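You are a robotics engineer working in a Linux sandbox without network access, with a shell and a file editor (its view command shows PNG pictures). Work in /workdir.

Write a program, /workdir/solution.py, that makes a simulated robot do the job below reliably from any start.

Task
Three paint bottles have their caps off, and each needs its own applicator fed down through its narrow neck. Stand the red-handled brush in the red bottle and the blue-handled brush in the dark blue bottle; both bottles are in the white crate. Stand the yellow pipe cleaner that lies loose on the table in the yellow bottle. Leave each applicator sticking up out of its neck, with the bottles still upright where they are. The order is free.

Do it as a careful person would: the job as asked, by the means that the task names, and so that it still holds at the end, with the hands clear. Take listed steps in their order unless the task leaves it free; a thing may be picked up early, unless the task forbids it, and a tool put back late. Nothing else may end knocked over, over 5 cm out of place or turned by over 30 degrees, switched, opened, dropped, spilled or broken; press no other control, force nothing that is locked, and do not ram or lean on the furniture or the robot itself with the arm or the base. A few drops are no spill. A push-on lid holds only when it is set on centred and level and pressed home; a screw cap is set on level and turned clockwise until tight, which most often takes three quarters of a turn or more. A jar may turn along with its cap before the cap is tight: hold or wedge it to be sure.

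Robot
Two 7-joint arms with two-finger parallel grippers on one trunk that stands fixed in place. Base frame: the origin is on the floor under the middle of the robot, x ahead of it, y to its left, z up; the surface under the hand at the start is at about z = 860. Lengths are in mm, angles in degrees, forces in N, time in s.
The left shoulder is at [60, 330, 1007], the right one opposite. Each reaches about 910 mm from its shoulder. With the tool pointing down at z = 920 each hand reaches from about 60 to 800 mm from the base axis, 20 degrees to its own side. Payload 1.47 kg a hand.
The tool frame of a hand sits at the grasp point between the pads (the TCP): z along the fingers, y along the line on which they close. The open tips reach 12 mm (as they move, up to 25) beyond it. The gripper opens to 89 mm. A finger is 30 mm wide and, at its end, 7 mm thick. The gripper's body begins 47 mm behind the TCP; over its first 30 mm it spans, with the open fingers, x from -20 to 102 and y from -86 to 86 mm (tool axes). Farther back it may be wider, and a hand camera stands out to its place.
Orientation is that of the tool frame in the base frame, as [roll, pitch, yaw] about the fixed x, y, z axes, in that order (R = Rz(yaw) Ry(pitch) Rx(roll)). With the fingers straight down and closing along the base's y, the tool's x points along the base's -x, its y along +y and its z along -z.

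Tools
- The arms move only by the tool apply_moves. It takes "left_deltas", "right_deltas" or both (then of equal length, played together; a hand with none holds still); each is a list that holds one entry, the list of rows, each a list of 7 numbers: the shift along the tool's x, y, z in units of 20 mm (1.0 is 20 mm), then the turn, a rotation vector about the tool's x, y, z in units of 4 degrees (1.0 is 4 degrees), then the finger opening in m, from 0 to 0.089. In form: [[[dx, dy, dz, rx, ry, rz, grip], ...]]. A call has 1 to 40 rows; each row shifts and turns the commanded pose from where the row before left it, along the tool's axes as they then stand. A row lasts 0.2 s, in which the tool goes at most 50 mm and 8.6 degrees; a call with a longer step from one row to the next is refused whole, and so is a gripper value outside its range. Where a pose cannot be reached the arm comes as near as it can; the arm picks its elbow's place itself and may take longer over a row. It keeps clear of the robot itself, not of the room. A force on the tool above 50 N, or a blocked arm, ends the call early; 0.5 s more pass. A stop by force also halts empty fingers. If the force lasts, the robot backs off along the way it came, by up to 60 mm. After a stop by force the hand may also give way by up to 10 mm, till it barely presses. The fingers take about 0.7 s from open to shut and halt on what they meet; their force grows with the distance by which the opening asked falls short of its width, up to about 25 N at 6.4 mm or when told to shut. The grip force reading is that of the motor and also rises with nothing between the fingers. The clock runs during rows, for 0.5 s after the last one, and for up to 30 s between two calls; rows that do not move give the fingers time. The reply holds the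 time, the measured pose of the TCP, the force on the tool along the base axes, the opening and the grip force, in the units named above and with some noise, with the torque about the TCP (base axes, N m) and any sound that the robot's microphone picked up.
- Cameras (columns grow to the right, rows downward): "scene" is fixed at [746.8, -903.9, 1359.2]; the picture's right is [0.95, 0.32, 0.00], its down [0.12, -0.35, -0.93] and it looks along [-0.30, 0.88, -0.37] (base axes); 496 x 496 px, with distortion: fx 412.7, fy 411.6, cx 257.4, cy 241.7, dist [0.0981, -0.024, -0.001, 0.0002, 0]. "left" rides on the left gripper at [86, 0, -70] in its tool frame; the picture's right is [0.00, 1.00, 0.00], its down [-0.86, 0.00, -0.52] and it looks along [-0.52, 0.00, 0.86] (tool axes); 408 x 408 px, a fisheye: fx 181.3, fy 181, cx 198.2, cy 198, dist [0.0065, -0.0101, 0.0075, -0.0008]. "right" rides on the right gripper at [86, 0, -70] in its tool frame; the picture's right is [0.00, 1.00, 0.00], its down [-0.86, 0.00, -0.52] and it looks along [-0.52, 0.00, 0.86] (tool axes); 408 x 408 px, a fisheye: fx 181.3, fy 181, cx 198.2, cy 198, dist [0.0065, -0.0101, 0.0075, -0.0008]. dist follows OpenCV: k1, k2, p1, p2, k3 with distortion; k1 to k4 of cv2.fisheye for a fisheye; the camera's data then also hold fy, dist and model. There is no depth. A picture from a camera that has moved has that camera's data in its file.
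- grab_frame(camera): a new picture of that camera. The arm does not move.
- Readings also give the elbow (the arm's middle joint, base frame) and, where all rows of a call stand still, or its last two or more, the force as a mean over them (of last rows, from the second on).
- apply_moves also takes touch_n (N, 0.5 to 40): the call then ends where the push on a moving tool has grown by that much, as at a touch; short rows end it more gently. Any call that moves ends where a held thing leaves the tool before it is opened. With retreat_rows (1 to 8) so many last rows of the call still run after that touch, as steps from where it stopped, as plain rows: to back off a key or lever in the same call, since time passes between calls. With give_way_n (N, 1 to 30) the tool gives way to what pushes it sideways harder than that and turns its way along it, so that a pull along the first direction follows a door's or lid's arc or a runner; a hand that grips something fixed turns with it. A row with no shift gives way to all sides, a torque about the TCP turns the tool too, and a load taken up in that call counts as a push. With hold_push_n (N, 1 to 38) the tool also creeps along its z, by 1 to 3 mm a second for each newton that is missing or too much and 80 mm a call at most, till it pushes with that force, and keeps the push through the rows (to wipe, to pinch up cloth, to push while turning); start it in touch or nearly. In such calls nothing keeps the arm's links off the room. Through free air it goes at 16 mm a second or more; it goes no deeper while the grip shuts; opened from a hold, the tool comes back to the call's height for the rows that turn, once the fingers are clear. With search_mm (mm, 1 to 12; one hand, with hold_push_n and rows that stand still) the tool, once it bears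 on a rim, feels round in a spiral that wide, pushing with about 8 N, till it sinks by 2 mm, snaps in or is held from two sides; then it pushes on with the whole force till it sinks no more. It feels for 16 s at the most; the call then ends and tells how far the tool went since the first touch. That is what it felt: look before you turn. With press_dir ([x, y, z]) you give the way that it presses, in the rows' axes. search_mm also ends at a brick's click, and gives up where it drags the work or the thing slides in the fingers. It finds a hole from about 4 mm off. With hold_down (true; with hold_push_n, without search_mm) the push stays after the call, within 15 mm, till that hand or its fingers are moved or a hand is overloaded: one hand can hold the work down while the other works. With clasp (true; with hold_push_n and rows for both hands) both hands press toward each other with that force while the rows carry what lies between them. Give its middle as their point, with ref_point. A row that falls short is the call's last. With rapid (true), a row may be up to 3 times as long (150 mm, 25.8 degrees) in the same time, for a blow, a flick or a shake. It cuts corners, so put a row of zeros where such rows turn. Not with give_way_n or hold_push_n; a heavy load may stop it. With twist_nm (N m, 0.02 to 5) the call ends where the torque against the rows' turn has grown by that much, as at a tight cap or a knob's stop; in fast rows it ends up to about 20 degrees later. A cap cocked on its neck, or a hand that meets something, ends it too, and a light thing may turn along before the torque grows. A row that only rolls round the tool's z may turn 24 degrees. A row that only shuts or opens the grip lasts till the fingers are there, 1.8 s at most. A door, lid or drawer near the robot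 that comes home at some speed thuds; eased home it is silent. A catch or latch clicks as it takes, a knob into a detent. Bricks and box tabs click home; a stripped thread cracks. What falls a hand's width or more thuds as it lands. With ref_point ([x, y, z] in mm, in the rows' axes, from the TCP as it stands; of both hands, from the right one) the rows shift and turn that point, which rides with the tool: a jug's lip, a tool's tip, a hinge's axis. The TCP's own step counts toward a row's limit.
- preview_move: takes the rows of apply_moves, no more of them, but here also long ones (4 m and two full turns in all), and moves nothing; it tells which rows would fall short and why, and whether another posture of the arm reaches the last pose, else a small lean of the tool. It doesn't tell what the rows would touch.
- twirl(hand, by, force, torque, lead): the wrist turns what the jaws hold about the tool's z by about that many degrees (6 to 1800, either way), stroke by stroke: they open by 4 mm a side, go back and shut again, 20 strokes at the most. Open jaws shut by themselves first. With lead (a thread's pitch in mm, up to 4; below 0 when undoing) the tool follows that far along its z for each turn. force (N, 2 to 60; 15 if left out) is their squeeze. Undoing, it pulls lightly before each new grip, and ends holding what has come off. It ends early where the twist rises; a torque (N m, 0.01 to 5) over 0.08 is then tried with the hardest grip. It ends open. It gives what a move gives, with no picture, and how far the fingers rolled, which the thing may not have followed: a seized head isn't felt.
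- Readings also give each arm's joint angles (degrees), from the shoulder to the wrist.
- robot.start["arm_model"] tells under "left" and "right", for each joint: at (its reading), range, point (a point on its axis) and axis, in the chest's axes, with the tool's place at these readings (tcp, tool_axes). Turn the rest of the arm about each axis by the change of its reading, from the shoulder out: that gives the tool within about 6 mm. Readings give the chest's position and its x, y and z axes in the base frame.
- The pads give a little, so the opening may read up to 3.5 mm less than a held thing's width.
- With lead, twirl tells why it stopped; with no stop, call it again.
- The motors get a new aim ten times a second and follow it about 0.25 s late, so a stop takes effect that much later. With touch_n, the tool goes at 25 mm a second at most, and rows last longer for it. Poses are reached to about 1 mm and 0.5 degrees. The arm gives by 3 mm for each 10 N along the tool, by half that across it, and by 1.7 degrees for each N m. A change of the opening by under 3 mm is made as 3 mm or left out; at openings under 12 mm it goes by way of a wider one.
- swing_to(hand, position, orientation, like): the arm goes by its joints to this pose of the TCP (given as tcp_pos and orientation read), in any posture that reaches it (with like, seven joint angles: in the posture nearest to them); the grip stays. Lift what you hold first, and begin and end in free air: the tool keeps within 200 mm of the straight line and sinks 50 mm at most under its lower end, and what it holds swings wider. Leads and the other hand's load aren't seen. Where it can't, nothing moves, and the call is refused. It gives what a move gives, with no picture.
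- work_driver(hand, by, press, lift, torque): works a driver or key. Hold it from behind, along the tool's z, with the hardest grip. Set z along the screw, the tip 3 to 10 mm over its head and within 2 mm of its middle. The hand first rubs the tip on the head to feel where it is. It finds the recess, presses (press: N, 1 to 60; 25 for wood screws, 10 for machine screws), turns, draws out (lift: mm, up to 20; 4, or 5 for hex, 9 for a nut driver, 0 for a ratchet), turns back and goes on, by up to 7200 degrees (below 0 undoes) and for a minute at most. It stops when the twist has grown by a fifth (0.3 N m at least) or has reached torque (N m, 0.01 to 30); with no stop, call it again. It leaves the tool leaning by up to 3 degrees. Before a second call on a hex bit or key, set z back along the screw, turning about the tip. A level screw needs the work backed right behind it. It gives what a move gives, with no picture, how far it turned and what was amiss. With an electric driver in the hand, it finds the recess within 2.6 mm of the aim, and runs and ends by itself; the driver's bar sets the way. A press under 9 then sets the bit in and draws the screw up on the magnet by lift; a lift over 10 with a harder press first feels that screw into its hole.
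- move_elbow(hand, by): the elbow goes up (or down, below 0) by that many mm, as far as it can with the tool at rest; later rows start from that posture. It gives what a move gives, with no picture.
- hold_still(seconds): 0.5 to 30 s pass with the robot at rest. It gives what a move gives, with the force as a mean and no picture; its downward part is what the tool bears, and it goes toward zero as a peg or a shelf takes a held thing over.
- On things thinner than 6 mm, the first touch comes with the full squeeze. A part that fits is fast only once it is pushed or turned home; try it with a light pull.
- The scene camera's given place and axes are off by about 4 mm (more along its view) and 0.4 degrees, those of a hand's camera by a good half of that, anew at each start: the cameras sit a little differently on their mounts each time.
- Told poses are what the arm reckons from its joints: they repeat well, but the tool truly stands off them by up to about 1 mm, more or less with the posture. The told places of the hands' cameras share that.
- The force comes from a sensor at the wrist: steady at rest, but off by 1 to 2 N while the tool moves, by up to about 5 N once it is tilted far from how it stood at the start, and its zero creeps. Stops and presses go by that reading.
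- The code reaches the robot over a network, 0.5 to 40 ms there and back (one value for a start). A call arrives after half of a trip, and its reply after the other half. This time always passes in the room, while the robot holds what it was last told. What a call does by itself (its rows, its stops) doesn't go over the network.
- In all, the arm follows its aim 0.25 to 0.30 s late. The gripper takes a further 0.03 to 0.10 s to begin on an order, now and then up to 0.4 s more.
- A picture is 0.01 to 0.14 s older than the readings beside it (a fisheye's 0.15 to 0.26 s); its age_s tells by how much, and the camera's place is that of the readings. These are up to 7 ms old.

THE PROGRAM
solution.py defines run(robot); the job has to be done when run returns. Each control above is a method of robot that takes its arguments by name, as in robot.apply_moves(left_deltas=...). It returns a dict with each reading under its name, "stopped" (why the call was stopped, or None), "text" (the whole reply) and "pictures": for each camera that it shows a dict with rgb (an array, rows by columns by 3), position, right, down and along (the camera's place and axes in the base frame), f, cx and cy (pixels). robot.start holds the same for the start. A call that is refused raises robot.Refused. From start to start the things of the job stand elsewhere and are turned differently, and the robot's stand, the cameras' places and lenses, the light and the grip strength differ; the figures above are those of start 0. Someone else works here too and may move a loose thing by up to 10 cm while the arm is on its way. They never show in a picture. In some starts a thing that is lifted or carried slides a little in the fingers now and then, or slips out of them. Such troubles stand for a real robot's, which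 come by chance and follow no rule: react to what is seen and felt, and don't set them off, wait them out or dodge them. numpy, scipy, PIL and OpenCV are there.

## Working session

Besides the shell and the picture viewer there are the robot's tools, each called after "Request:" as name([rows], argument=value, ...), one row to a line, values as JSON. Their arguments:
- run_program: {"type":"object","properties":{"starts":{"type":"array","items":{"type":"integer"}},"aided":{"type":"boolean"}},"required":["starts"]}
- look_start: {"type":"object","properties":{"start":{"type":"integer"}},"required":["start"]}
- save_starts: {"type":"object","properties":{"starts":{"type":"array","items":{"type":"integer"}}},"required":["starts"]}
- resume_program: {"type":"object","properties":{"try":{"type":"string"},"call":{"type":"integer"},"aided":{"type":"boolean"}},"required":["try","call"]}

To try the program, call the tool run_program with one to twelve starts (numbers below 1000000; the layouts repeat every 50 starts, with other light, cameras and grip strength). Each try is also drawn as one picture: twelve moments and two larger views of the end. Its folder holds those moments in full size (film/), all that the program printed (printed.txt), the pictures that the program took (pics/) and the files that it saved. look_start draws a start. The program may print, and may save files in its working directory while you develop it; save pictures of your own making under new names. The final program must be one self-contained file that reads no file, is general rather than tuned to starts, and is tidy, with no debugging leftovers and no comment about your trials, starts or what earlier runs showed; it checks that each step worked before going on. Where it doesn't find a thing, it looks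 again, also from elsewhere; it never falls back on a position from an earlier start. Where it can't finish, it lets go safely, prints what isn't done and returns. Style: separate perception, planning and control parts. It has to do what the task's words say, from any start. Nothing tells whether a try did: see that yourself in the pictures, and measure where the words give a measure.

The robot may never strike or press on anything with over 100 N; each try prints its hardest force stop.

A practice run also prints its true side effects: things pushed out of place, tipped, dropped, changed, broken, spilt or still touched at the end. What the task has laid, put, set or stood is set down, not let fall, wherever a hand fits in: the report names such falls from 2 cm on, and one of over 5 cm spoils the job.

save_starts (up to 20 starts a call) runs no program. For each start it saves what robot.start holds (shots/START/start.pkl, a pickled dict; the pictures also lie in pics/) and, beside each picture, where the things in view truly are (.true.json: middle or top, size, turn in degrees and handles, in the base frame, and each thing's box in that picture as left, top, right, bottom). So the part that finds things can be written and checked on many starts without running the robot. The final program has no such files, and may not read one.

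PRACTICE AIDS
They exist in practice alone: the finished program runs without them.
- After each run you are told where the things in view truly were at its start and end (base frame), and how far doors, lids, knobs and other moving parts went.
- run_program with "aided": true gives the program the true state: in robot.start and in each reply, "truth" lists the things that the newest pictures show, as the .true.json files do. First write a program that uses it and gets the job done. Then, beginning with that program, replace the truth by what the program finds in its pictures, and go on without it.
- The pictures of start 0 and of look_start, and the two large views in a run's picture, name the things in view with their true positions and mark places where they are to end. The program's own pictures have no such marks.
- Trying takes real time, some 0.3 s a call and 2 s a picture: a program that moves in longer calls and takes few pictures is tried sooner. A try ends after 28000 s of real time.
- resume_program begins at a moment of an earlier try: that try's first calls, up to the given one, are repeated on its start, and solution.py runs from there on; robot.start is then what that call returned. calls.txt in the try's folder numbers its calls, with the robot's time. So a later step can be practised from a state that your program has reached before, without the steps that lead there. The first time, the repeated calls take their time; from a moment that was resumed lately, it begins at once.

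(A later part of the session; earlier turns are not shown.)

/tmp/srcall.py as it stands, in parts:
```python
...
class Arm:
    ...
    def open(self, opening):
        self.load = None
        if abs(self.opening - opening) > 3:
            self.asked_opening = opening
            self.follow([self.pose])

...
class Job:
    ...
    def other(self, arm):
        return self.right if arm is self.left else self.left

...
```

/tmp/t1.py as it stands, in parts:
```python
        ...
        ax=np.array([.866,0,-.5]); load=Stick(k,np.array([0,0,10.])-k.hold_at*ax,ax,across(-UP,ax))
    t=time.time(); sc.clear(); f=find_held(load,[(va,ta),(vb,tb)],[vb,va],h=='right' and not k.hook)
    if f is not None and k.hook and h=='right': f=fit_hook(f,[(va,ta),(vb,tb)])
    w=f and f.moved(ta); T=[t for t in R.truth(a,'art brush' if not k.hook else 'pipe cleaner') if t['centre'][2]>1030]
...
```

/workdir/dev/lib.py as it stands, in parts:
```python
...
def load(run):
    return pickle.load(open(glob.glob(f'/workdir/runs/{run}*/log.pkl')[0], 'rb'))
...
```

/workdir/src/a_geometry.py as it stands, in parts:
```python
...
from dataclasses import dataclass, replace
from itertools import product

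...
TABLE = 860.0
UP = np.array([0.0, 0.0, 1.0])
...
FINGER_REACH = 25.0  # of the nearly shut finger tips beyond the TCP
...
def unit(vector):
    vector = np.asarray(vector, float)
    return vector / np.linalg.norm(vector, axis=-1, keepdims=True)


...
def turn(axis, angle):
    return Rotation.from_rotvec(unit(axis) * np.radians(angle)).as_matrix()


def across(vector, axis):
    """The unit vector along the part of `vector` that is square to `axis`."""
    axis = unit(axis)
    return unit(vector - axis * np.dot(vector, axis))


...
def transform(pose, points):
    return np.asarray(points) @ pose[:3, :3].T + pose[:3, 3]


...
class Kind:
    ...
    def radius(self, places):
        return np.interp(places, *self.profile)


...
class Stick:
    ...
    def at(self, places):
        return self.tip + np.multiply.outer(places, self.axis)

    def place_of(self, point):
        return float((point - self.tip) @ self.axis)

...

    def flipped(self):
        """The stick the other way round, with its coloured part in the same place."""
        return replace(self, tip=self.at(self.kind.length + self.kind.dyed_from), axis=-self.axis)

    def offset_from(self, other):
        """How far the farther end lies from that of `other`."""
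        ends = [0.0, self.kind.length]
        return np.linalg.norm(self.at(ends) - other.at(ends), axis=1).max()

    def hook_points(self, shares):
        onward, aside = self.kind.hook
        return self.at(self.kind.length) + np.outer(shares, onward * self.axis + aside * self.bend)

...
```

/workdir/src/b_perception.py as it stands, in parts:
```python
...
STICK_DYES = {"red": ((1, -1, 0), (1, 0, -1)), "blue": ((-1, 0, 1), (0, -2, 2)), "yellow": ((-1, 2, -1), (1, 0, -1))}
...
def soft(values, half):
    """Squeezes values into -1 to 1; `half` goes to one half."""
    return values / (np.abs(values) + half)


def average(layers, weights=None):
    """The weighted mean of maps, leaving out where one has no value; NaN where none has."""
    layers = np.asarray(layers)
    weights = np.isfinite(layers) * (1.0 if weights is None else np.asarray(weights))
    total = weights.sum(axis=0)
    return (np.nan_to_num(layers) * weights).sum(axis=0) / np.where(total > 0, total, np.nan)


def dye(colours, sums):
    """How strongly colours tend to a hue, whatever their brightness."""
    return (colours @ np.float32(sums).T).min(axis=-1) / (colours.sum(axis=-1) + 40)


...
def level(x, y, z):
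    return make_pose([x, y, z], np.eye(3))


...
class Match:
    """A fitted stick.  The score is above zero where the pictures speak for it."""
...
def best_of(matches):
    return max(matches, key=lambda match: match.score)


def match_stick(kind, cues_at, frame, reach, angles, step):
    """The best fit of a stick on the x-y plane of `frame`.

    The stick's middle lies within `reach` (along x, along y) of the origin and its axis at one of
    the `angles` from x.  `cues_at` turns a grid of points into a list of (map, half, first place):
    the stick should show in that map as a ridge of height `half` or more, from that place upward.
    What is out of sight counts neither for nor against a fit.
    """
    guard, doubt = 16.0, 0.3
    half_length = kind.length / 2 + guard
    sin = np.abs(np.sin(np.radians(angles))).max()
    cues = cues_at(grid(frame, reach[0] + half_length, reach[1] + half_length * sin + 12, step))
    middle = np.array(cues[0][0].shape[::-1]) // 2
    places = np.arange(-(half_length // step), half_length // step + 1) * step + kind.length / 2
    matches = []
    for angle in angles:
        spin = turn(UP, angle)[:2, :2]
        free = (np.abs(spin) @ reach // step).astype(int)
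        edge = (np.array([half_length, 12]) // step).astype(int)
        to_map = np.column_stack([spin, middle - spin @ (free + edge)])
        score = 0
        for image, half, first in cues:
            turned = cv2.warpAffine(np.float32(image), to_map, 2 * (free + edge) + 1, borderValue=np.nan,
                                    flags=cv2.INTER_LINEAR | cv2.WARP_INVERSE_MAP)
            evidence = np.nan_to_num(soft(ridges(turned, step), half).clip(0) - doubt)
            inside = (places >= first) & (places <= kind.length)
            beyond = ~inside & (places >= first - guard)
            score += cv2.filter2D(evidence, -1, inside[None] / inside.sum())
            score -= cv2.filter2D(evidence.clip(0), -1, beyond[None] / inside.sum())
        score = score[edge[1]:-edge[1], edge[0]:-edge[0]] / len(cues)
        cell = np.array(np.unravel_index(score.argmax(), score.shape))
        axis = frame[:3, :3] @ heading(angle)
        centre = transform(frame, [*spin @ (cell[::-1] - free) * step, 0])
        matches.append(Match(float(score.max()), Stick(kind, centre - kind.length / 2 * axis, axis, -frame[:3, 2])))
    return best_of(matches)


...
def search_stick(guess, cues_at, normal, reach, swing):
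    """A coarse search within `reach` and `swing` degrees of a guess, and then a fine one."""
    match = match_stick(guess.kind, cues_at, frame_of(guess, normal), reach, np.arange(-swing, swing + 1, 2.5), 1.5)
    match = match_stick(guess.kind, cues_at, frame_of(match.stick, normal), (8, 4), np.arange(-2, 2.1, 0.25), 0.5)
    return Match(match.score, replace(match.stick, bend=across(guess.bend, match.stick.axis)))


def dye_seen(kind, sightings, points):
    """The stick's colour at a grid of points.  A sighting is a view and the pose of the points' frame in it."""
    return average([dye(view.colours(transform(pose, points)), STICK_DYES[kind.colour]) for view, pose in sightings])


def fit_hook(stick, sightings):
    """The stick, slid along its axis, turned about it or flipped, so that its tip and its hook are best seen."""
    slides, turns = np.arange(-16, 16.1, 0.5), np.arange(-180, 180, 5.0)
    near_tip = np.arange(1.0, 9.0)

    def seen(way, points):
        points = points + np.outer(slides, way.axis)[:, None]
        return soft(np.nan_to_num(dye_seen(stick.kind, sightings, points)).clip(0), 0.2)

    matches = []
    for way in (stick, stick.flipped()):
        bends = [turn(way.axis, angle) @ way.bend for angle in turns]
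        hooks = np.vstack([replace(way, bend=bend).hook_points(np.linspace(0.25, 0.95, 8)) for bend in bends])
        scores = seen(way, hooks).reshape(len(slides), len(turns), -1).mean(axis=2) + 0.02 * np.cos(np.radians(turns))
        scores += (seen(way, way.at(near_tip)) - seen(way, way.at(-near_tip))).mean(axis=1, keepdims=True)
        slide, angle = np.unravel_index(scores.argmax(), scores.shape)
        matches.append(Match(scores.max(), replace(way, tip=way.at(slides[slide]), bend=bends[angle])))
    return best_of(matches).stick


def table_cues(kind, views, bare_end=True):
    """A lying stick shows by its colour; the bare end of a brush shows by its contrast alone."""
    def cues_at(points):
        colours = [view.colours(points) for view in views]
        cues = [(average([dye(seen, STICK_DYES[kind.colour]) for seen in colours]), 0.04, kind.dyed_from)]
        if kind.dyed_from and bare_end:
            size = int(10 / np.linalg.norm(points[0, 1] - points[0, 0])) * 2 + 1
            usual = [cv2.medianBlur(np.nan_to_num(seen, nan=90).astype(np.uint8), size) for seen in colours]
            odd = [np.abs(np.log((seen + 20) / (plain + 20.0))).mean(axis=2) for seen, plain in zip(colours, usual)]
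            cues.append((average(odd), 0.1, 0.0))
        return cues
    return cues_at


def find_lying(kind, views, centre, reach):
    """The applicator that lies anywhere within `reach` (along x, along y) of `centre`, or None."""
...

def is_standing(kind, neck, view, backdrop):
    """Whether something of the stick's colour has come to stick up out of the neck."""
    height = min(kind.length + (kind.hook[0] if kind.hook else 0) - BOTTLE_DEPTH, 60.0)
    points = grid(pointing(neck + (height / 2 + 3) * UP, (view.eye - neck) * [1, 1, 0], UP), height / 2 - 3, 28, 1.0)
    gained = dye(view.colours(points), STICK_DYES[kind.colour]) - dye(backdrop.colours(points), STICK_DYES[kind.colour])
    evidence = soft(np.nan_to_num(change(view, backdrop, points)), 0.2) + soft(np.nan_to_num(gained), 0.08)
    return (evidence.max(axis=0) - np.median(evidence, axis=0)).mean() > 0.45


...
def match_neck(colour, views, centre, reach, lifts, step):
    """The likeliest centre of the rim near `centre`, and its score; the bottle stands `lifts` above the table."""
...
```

View /workdir/v/a.png

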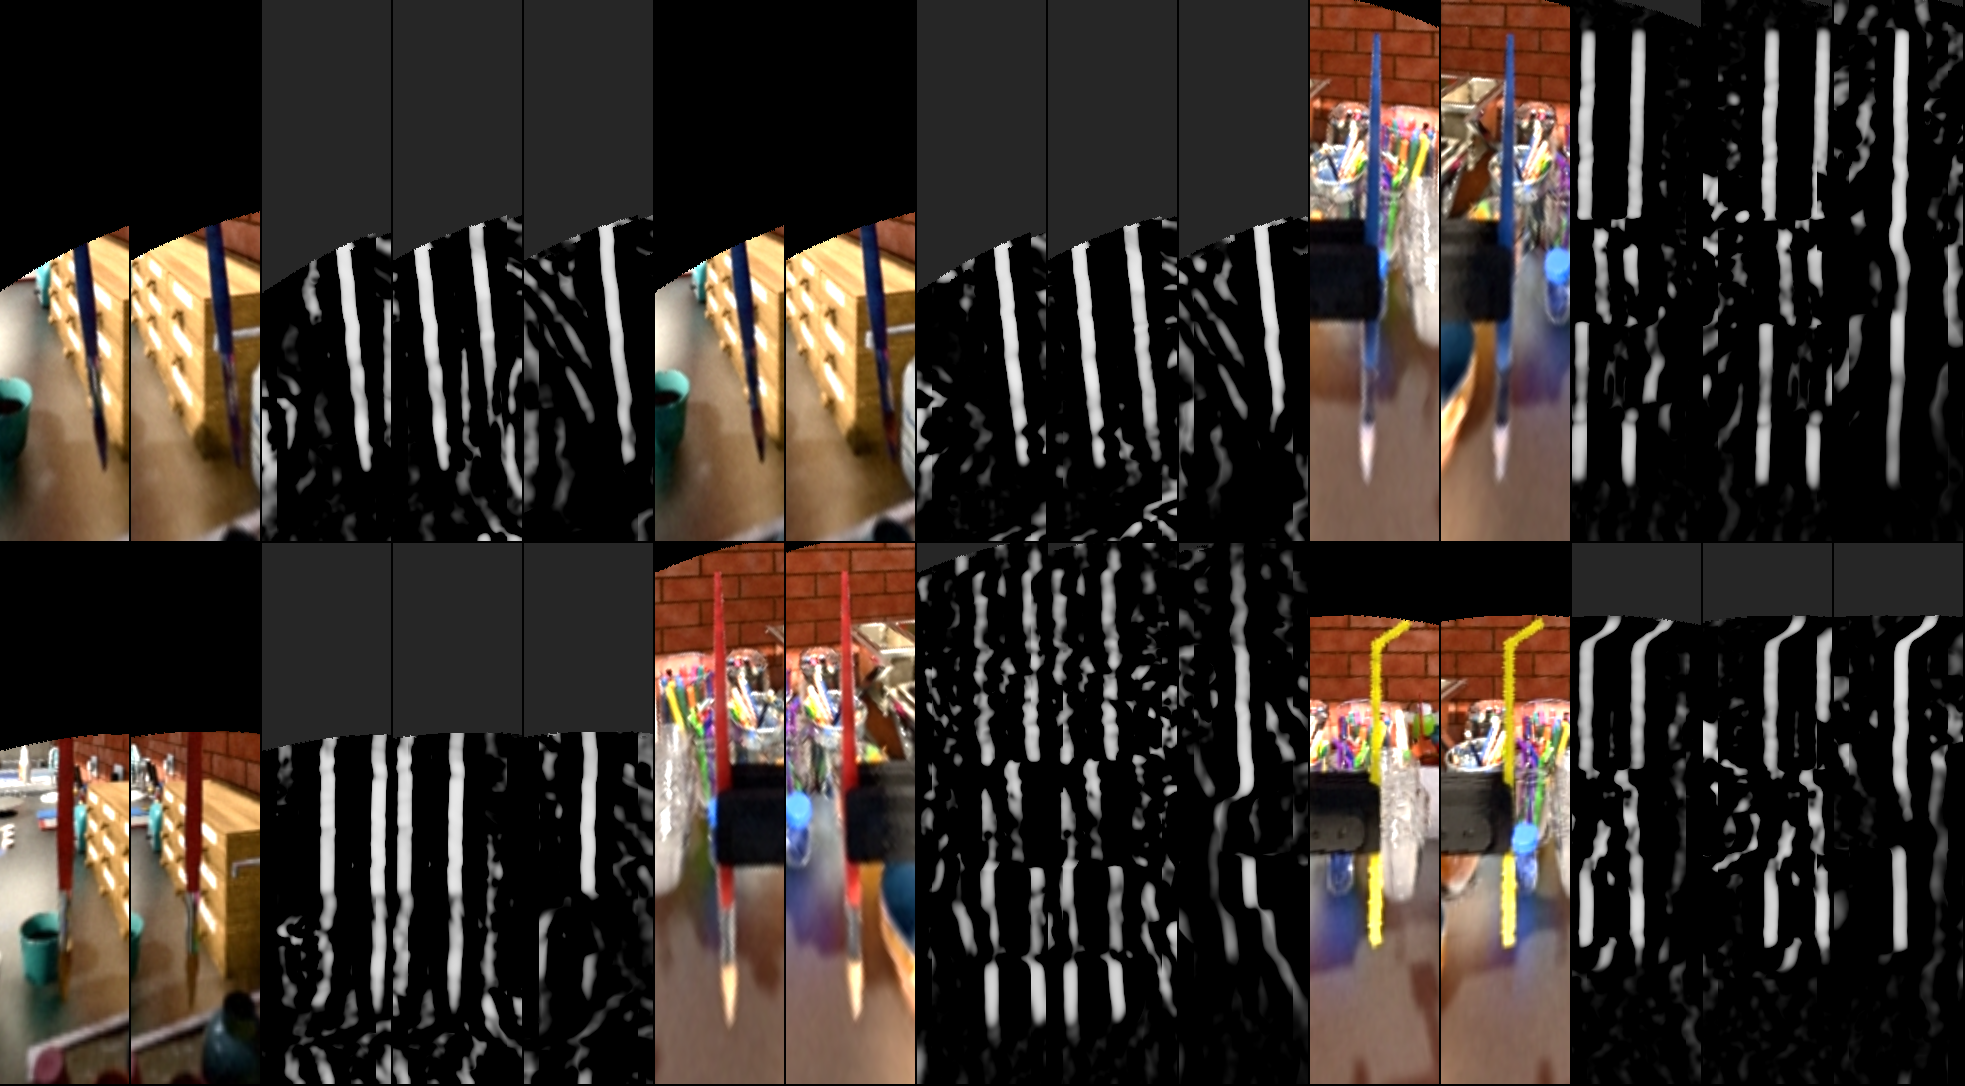

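```bash
cd /workdir && python3 - <<'E'
p='src/a_geometry.py'; s=open(p).read()
s=s.replace('''    def flipped(self):
        """The stick the other way round, with its coloured part in the same place."""
        return replace(self, tip=self.at(self.kind.length + self.kind.dyed_from), axis=-self.axis)
''','''    def flipped(self):
        return replace(self, tip=self.at(self.kind.length), axis=-self.axis)

    def slid(self, by):
        return replace(self, tip=self.at(by))
''')
s=s.replace("from itertools import product","from itertools import islice, product")
open(p,'w').write(s)

p='src/b_perception.py'; s=open(p).read()
s=s.replace('''    the stick should show in that map as a ridge of height `half` or more, from that place upward.
''','''    the stick may show in that map as a ridge of height `half` or more, and from that place up it should.
''')
s=s.replace('''            inside = (places >= first) & (places <= kind.length)
            beyond = ~inside & (places >= first - guard)
            score += cv2.filter2D(evidence, -1, inside[None] / inside.sum())
            score -= cv2.filter2D(evidence.clip(0), -1, beyond[None] / inside.sum())
        score = score[edge[1]:-edge[1], edge[0]:-edge[0]] / len(cues)
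''','''            score += cv2.filter2D(evidence.clip(min=0), -1, np.where(inside, 1.0, -1.0)[None])
            score += cv2.filter2D(evidence.clip(max=0), -1, 1.0 * (inside & (places >= first))[None])
        score = score[edge[1]:-edge[1], edge[0]:-edge[0]] / (len(cues) * inside.sum())
''')
s=s.replace('''    matches = []
    for angle in angles:
        spin''','''    inside = (places >= 0) & (places <= kind.length)
    matches = []
    for angle in angles:
        spin''')
a=s.index('def dye_seen('); b=s.index('def is_standing(')
new='''def dye_seen(kind, sightings, points):
    """The stick's colour at a grid of points.  A sighting is a view and the pose of the points' frame in it."""
    return average([dye(view.colours(transform(pose, points)), STICK_DYES[kind.colour]).clip(0) for view, pose in sightings])


def fit_hook(stick, sightings):
    """The stick, slid along its axis and turned about it so that its tip and its hook are best seen."""
    slides, turns, near_tip = np.arange(-16, 16.1, 0.5), np.arange(-180, 180, 5.0), np.arange(1.0, 9.0)
    bends = np.array([turn(stick.axis, angle) @ stick.bend for angle in turns])
    hooks = np.vstack([replace(stick, bend=bend).hook_points(np.linspace(0.25, 0.95, 8)) for bend in bends])

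    def evidence(sighting, points):
        seen = dye_seen(stick.kind, [sighting], points + np.outer(slides, stick.axis)[:, None])
        return np.nan_to_num(soft(seen, 0.1) - 0.45)

    scores = 0.01 * np.cos(np.radians(turns))
    for view, pose in sightings:
        aside = unit(np.cross(stick.axis, transform(np.linalg.inv(pose), view.eye) - stick.tip))
        telling = np.minimum(np.abs(bends @ aside) / 0.4, 1)  # a hook in line with its shaft tells little
        hook = evidence((view, pose), hooks).reshape(len(slides), len(turns), -1).mean(axis=2)
        tip = (evidence((view, pose), stick.at(near_tip)) - evidence((view, pose), stick.at(-near_tip))).mean(axis=1)
        scores = scores + (np.minimum(hook, hook * telling) + 0.5 * tip[:, None]) / len(sightings)
    slide, angle = np.unravel_index(scores.argmax(), scores.shape)
    return Match(scores.max(), replace(stick.slid(slides[slide]), bend=bends[angle]))


def right_way_round(stick, sightings):
    """The stick or its flipped self: the hook is at the upper end, the bare ferrule near the lower."""
    if stick.kind.hook:
        kept, flipped = fit_hook(stick, sightings), fit_hook(stick.flipped(), sightings)
        return flipped.stick if flipped.score > kept.score + 0.03 else kept.stick
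    ferrule = np.linspace(0.55, 0.9, 10) * stick.kind.dyed_from
    kept, flipped = np.nan_to_num(dye_seen(stick.kind, sightings, np.array([stick.at(ferrule), stick.flipped().at(ferrule)])))
    return stick.flipped() if flipped.mean() < kept.mean() - 0.03 else stick


def table_cues(kind, views, bare_end=True):
    """A lying stick shows by its colour; the bare end of a brush shows by its contrast alone."""
    def cues_at(points):
        colours = [view.colours(points) for view in views]
        cues = [(average([dye(seen, STICK_DYES[kind.colour]) for seen in colours]), 0.04, kind.dyed_from)]
        if kind.dyed_from and bare_end:
            size = int(10 / np.linalg.norm(points[0, 1] - points[0, 0])) * 2 + 1
            usual = [cv2.medianBlur(np.nan_to_num(seen, nan=90).astype(np.uint8), size) for seen in colours]
            odd = [np.abs(np.log((seen + 20) / (plain + 20.0))).mean(axis=2) for seen, plain in zip(colours, usual)]
            cues.append((average(odd), 0.1, 0.0))
        return cues
    return cues_at


def find_lying(kind, views, centre, reach):
    """The applicator that lies anywhere within `reach` (along x, along y) of `centre`, or None."""
    frame = level(*centre[:2], TABLE + kind.radius(kind.length / 2))
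    rough = match_stick(kind, table_cues(kind, views, bare_end=False), frame, reach, np.arange(0, 180, 3.0), 2.5)
    match = best_of(search_stick(way, table_cues(kind, views), UP, (kind.dyed_from + 12, 6), 2.5)
                    for way in (rough.stick, rough.stick.flipped()))
    if min(rough.score, match.score) < 0.07:
        return None
    return right_way_round(match.stick, [(view, np.eye(4)) for view in views])


def confirm_lying(stick, view):
    """The stick's exact line, if it still lies about where it was, or None."""
    match = search_stick(stick, table_cues(stick.kind, [view]), UP, (8, 8), 5)
    return match.stick.slid(match.stick.place_of(stick.tip)) if match.score > 0.05 else None


def change(view, other, points):
    """How much two pictures from one place differ at a grid of points, exposure aside."""
    gain = np.nanmedian((view.room + 5) / (other.room + 5), axis=(0, 1))
    return np.abs(np.log((view.colours(points) + 14) / (other.colours(points) * gain + 14))).mean(axis=2)


def find_held(load, sightings, backdrops, slide=35.0):
    """How a stick sits in the fingers, in the tool frame, or None.

    Each sighting is a view and the pose of the holding tool; its backdrop is a view from the same
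    place with the tool elsewhere.  Flat pads keep the stick in the tool's x-z plane.
    """
    def cues_at(points):
        hidden = np.where((np.abs(points[..., 0]) < 24) & (points[..., 2] < FINGER_REACH + 8), np.nan, 0)
        changes = [change(view, backdrop, transform(tool, points)) for (view, tool), backdrop in zip(sightings, backdrops)]
        return ([(seen + hidden, 0.15, 0.0) for seen in changes]
                + [(dye_seen(load.kind, sightings, points) + hidden, 0.06, load.kind.dyed_from)])

    normal = np.array([0.0, 1.0, 0.0])
    guess = replace(load, tip=load.tip * [1, 0, 1], axis=across(load.axis, normal))
    match = search_stick(guess, cues_at, normal, (slide, 45), 35)
    return match.stick if match.score > 0.05 else None


'''
s=s[:a]+new+s[b:]
open(p,'w').write(s)

s=open('/tmp/t1.py').read()
s=s.replace("f=find_held(load,[(va,ta),(vb,tb)],[vb,va],h=='right' and not k.hook)","f=find_held(load,[(va,ta),(vb,tb)],[vb,va],70 if h=='right' else 35)")
s=s.replace("if f is not None and k.hook and h=='right': f=fit_hook(f,[(va,ta),(vb,tb)])","if f is not None and h=='right': g=right_way_round(f.flipped(),[(va,ta),(vb,tb)]); f=right_way_round(f,[(va,ta),(vb,tb)]); print('  either way', round(g.offset_from(f),1), k.hook and [round(fit_hook(x,[(va,ta),(vb,tb)]).score,2) for x in (f,f.flipped())])\n    if h=='left': c='yellow' if k.hook else k.colour; nk={'yellow':[363,-183,1006],'red':[800,87,1013],'blue':[848,124,1013]}[c]; m=match_neck(c,[va,vb],np.array(nk,float),(20,20),[nk[2]-1006],.5); print('  neck',m[0]-nk,round(m[1],2))")
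open('/tmp/t1.py','w').write(s)
E
python3 /tmp/t1.py 2>&1 | sed 's/array//g; s/np.float64//g'
```

```text
blue brush (([279.1, 136.4, 864.2]), (172.2), ([-0.,  0., -1.])) [0.17, 0.18] 1.0
red brush (([371. ,  37.4, 864.2]), (18.2), ([ 0.,  0., -1.])) [0.35, 0.37] 1.0
pipe cleaner (([ 237. , -173. ,  862.7]), (-0.5), ([ 0. ,  0.3, -1. ])) [0.27, 0.27] 0.6
[('art brush', [369.0, 37.0, 865.0], 18.0), ('art brush', [276.0, 136.0, 865.0], 173.0), ('pipe cleaner', [226.0, -172.0, 855.0], 90.0)]
blue brush (([308.5, -60. , 864.2]), (-0.0), ([ 0., -0., -1.])) [0.34, 0.34] 1.0
red brush (([370.1,  37.1, 864.2]), (18.5), ([ 0.,  0., -1.])) [0.33, 0.36] 1.0
pipe cleaner (([ 238. , -173.6,  862.7]), (-0.8), ([ 0. ,  0.3, -1. ])) [0.26, 0.26] 0.6
[('art brush', [369.0, 37.0, 865.0], 18.0), ('art brush', [307.0, -60.0, 864.0], -1.0), ('pipe cleaner', [226.0, -172.0, 855.0], 90.0)]
blue brush (([393. , 120. , 864.2]), (-179.5), ([-0., -0., -1.])) [0.4, 0.39] 1.0
red brush None [0.03, 0.03] 1.0
pipe cleaner (([369.8,  -5.1, 862.7]), (48.0), ([ 0.4, -0.3,  0.9])) [0.34, 0.34] 0.6
[('art brush', [799.0, 83.0, 983.0], 64.0), ('art brush', [389.0, 120.0, 864.0], -179.0), ('pipe cleaner', [365.0, -17.0, 869.0], -42.0)]
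  either way 0.0 None
44 right blue brush [0.27] 0.7 ('tip', ([ 429.7,   -1.9, 1063.7]), 'mid', ([ 430.2,    0.5, 1176.2]), 'tilt', (1.2), 77) [([430.0, -1.0, 1175.0], 90, 4.0, [1062.0, 1287.0])]
  neck [-0.5  2.5  0. ] 0.43
60 left blue brush [0.19] 0.7 ('tip', ([ 819.4,  135.1, 1053.2]), 'mid', ([ 809.6,  138. , 1165.3]), 'tilt', (5.2), 166) [([809.0, 136.0, 1165.0], 88, -4.0, [1053.0, 1278.0])]
  neck [1.5 2.5 0. ] 0.44
70 left blue brush [0.1] 0.7 ('tip', ([ 816.6,  135. , 1106.9]), 'mid', ([ 806.5,  137.6, 1218.9]), 'tilt', (5.4), 166) [([804.0, 137.0, 1221.0], 88, -2.0, [1108.0, 1333.0])]
  neck [1. 2. 0.] 0.47
80 left blue brush [0.07] 0.7 ('tip', ([ 799. ,  139.4, 1123.3]), 'mid', ([ 785.4,  143. , 1234.9]), 'tilt', (7.2), 166) [([782.0, 143.0, 1236.0], 86, -7.0, [1124.0, 1348.0])]
  neck [0.5 3.  0. ] 0.38
90 left blue brush [0.06] 0.7 ('tip', ([ 797.7,  141. , 1126.3]), 'mid', ([ 783.3,  144.9, 1237.8]), 'tilt', (7.6), 166) [([782.0, 144.0, 1236.0], 86, -7.0, [1124.0, 1349.0])]
  neck [-0.5  2.5  0. ] 0.44
100 left blue brush [0.07] 0.7 ('tip', ([ 796.9,  140.3, 1124.8]), 'mid', ([ 783.7,  143.7, 1236.4]), 'tilt', (7.0), 166) [([782.0, 143.0, 1237.0], 86, -7.0, [1124.0, 1349.0])]
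  either way 0.0 None
150 right blue brush [0.28] 0.7 ('tip', ([ 429.9,   -2.6, 1068.4]), 'mid', ([ 430.3,    0. , 1180.9]), 'tilt', (1.3), 77) [([431.0, 0.0, 1180.0], 91, -133.0, [1067.0, 1292.0])]
  neck [1. 3. 0.] 0.41
167 left blue brush [0.23] 0.7 ('tip', ([ 819. ,  129.6, 1056. ]), 'mid', ([ 809. ,  133.2, 1168. ]), 'tilt', (5.4), 165) [([808.0, 133.0, 1166.0], 88, -30.0, [1054.0, 1279.0])]
  neck [0.  1.5 0. ] 0.46
177 left blue brush [0.16] 0.7 ('tip', ([ 816.5,  130.7, 1089.1]), 'mid', ([ 806.8,  133.6, 1201.2]), 'tilt', (5.2), 165) [([806.0, 134.0, 1203.0], 88, -28.0, [1090.0, 1316.0])]
  neck [1. 2. 0.] 0.48
187 left blue brush [0.11] 0.7 ('tip', ([ 814. ,  131.6, 1110.7]), 'mid', ([ 801.6,  135. , 1222.5]), 'tilt', (6.6), 165) [([803.0, 135.0, 1224.0], 88, -27.0, [1111.0, 1337.0])]
  neck [1.  1.5 0. ] 0.45
197 left blue brush [0.11] 0.7 ('tip', ([ 814.7,  131.5, 1112.3]), 'mid', ([ 802.1,  135.2, 1224. ]), 'tilt', (6.7), 165) [([803.0, 135.0, 1225.0], 88, -27.0, [1113.0, 1338.0])]
  neck [0.5 1.5 0. ] 0.47
207 left blue brush [0.11] 0.7 ('tip', ([ 814.3,  132.8, 1111.8]), 'mid', ([ 801.7,  135.8, 1223.6]), 'tilt', (6.6), 165) [([803.0, 135.0, 1225.0], 88, -24.0, [1112.0, 1338.0])]
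  either way 0.0 None
244 right red brush [0.19] 0.6 ('tip', ([ 429.1,   -4.2, 1066.2]), 'mid', ([ 430. ,   -1.1, 1178.7]), 'tilt', (1.6), 78) [([430.0, -1.0, 1178.0], 90, 88.0, [1066.0, 1291.0])]
  neck [-1.   1.5  0. ] 0.52
259 left red brush [0.25] 0.7 ('tip', ([ 775.6,   93.8, 1059.7]), 'mid', ([ 777.5,   93.9, 1172.2]), 'tilt', (1.0), 162) [([777.0, 93.0, 1172.0], 92, 108.0, [1059.0, 1284.0])]
  either way 0.0 [(0.61), (0.46)]
301 right pipe cleaner [0.31] 0.4 ('tip', ([ 429.9,    0.7, 1069.2]), 'mid', ([ 429.9,    0.7, 1151.2]), 'tilt', (0.0), 70) [([432.0, 8.0, 1152.0], 0, -4.0, [1069.0, 1236.0])]
  neck [-7. -7.  0.] 0.39
323 left pipe cleaner [0.46] 0.4 ('tip', ([ 349. , -155.2, 1040.7]), 'mid', ([ 349.7, -157.8, 1122.7]), 'tilt', (1.9), 120) [([344.0, -156.0, 1135.0], 3, 41.0, [1051.0, 1219.0])]
  neck [-6.5 -7.5  0. ] 0.39
332 left pipe cleaner [0.42] 0.4 ('tip', ([ 350.2, -161.8, 1059.7]), 'mid', ([ 350.8, -162.5, 1141.7]), 'tilt', (0.6), 120) [([345.0, -159.0, 1152.0], 4, 41.0, [1068.0, 1236.0])]
  neck [-6.5 -7.5  0. ] 0.39
346 left pipe cleaner [0.43] 0.4 ('tip', ([ 350.4, -161.6, 1057.1]), 'mid', ([ 349.6, -160.3, 1139.1]), 'tilt', (1.1), 121) [([343.0, -158.0, 1150.0], 5, 41.0, [1066.0, 1234.0])]
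  neck [-5.5 -7.5  0. ] 0.38
365 left pipe cleaner [0.42] 0.4 ('tip', ([ 349.4, -161.2, 1056.5]), 'mid', ([ 349.8, -161.8, 1138.5]), 'tilt', (0.6), 120) [([343.0, -160.0, 1152.0], 6, 41.0, [1068.0, 1236.0])]
  either way 0.0 [(0.56), (0.26)]
432 right pipe cleaner [0.3] 0.4 ('tip', ([ 429.8,    0.6, 1215.6]), 'mid', ([ 429.6,    0.2, 1133.6]), 'tilt', (179.7), -50) [([436.0, -6.0, 1133.0], 180, 37.0, [1049.0, 1217.0])]
  neck [-6.5 -7.5  0. ] 0.4
454 left pipe cleaner [0.44] 0.4 ('tip', ([ 350.3, -158.3, 1049. ]), 'mid', ([ 350.9, -159.7, 1131. ]), 'tilt', (1.1), 120) [([359.0, -160.0, 1121.0], 179, 84.0, [1037.0, 1205.0])]
  neck [-6.5 -7.5  0. ] 0.39
468 left pipe cleaner [0.42] 0.4 ('tip', ([ 350.2, -160.4, 1058.4]), 'mid', ([ 350.3, -160.9, 1140.4]), 'tilt', (0.3), 120) [([359.0, -161.0, 1129.0], 180, 84.0, [1045.0, 1213.0])]
  neck [-6.5 -7.5  0. ] 0.39
484 left pipe cleaner [0.43] 0.4 ('tip', ([ 350.9, -160.8, 1057.5]), 'mid', ([ 351.1, -161.2, 1139.5]), 'tilt', (0.3), 120) [([359.0, -162.0, 1127.0], 180, 84.0, [1044.0, 1211.0])]
```

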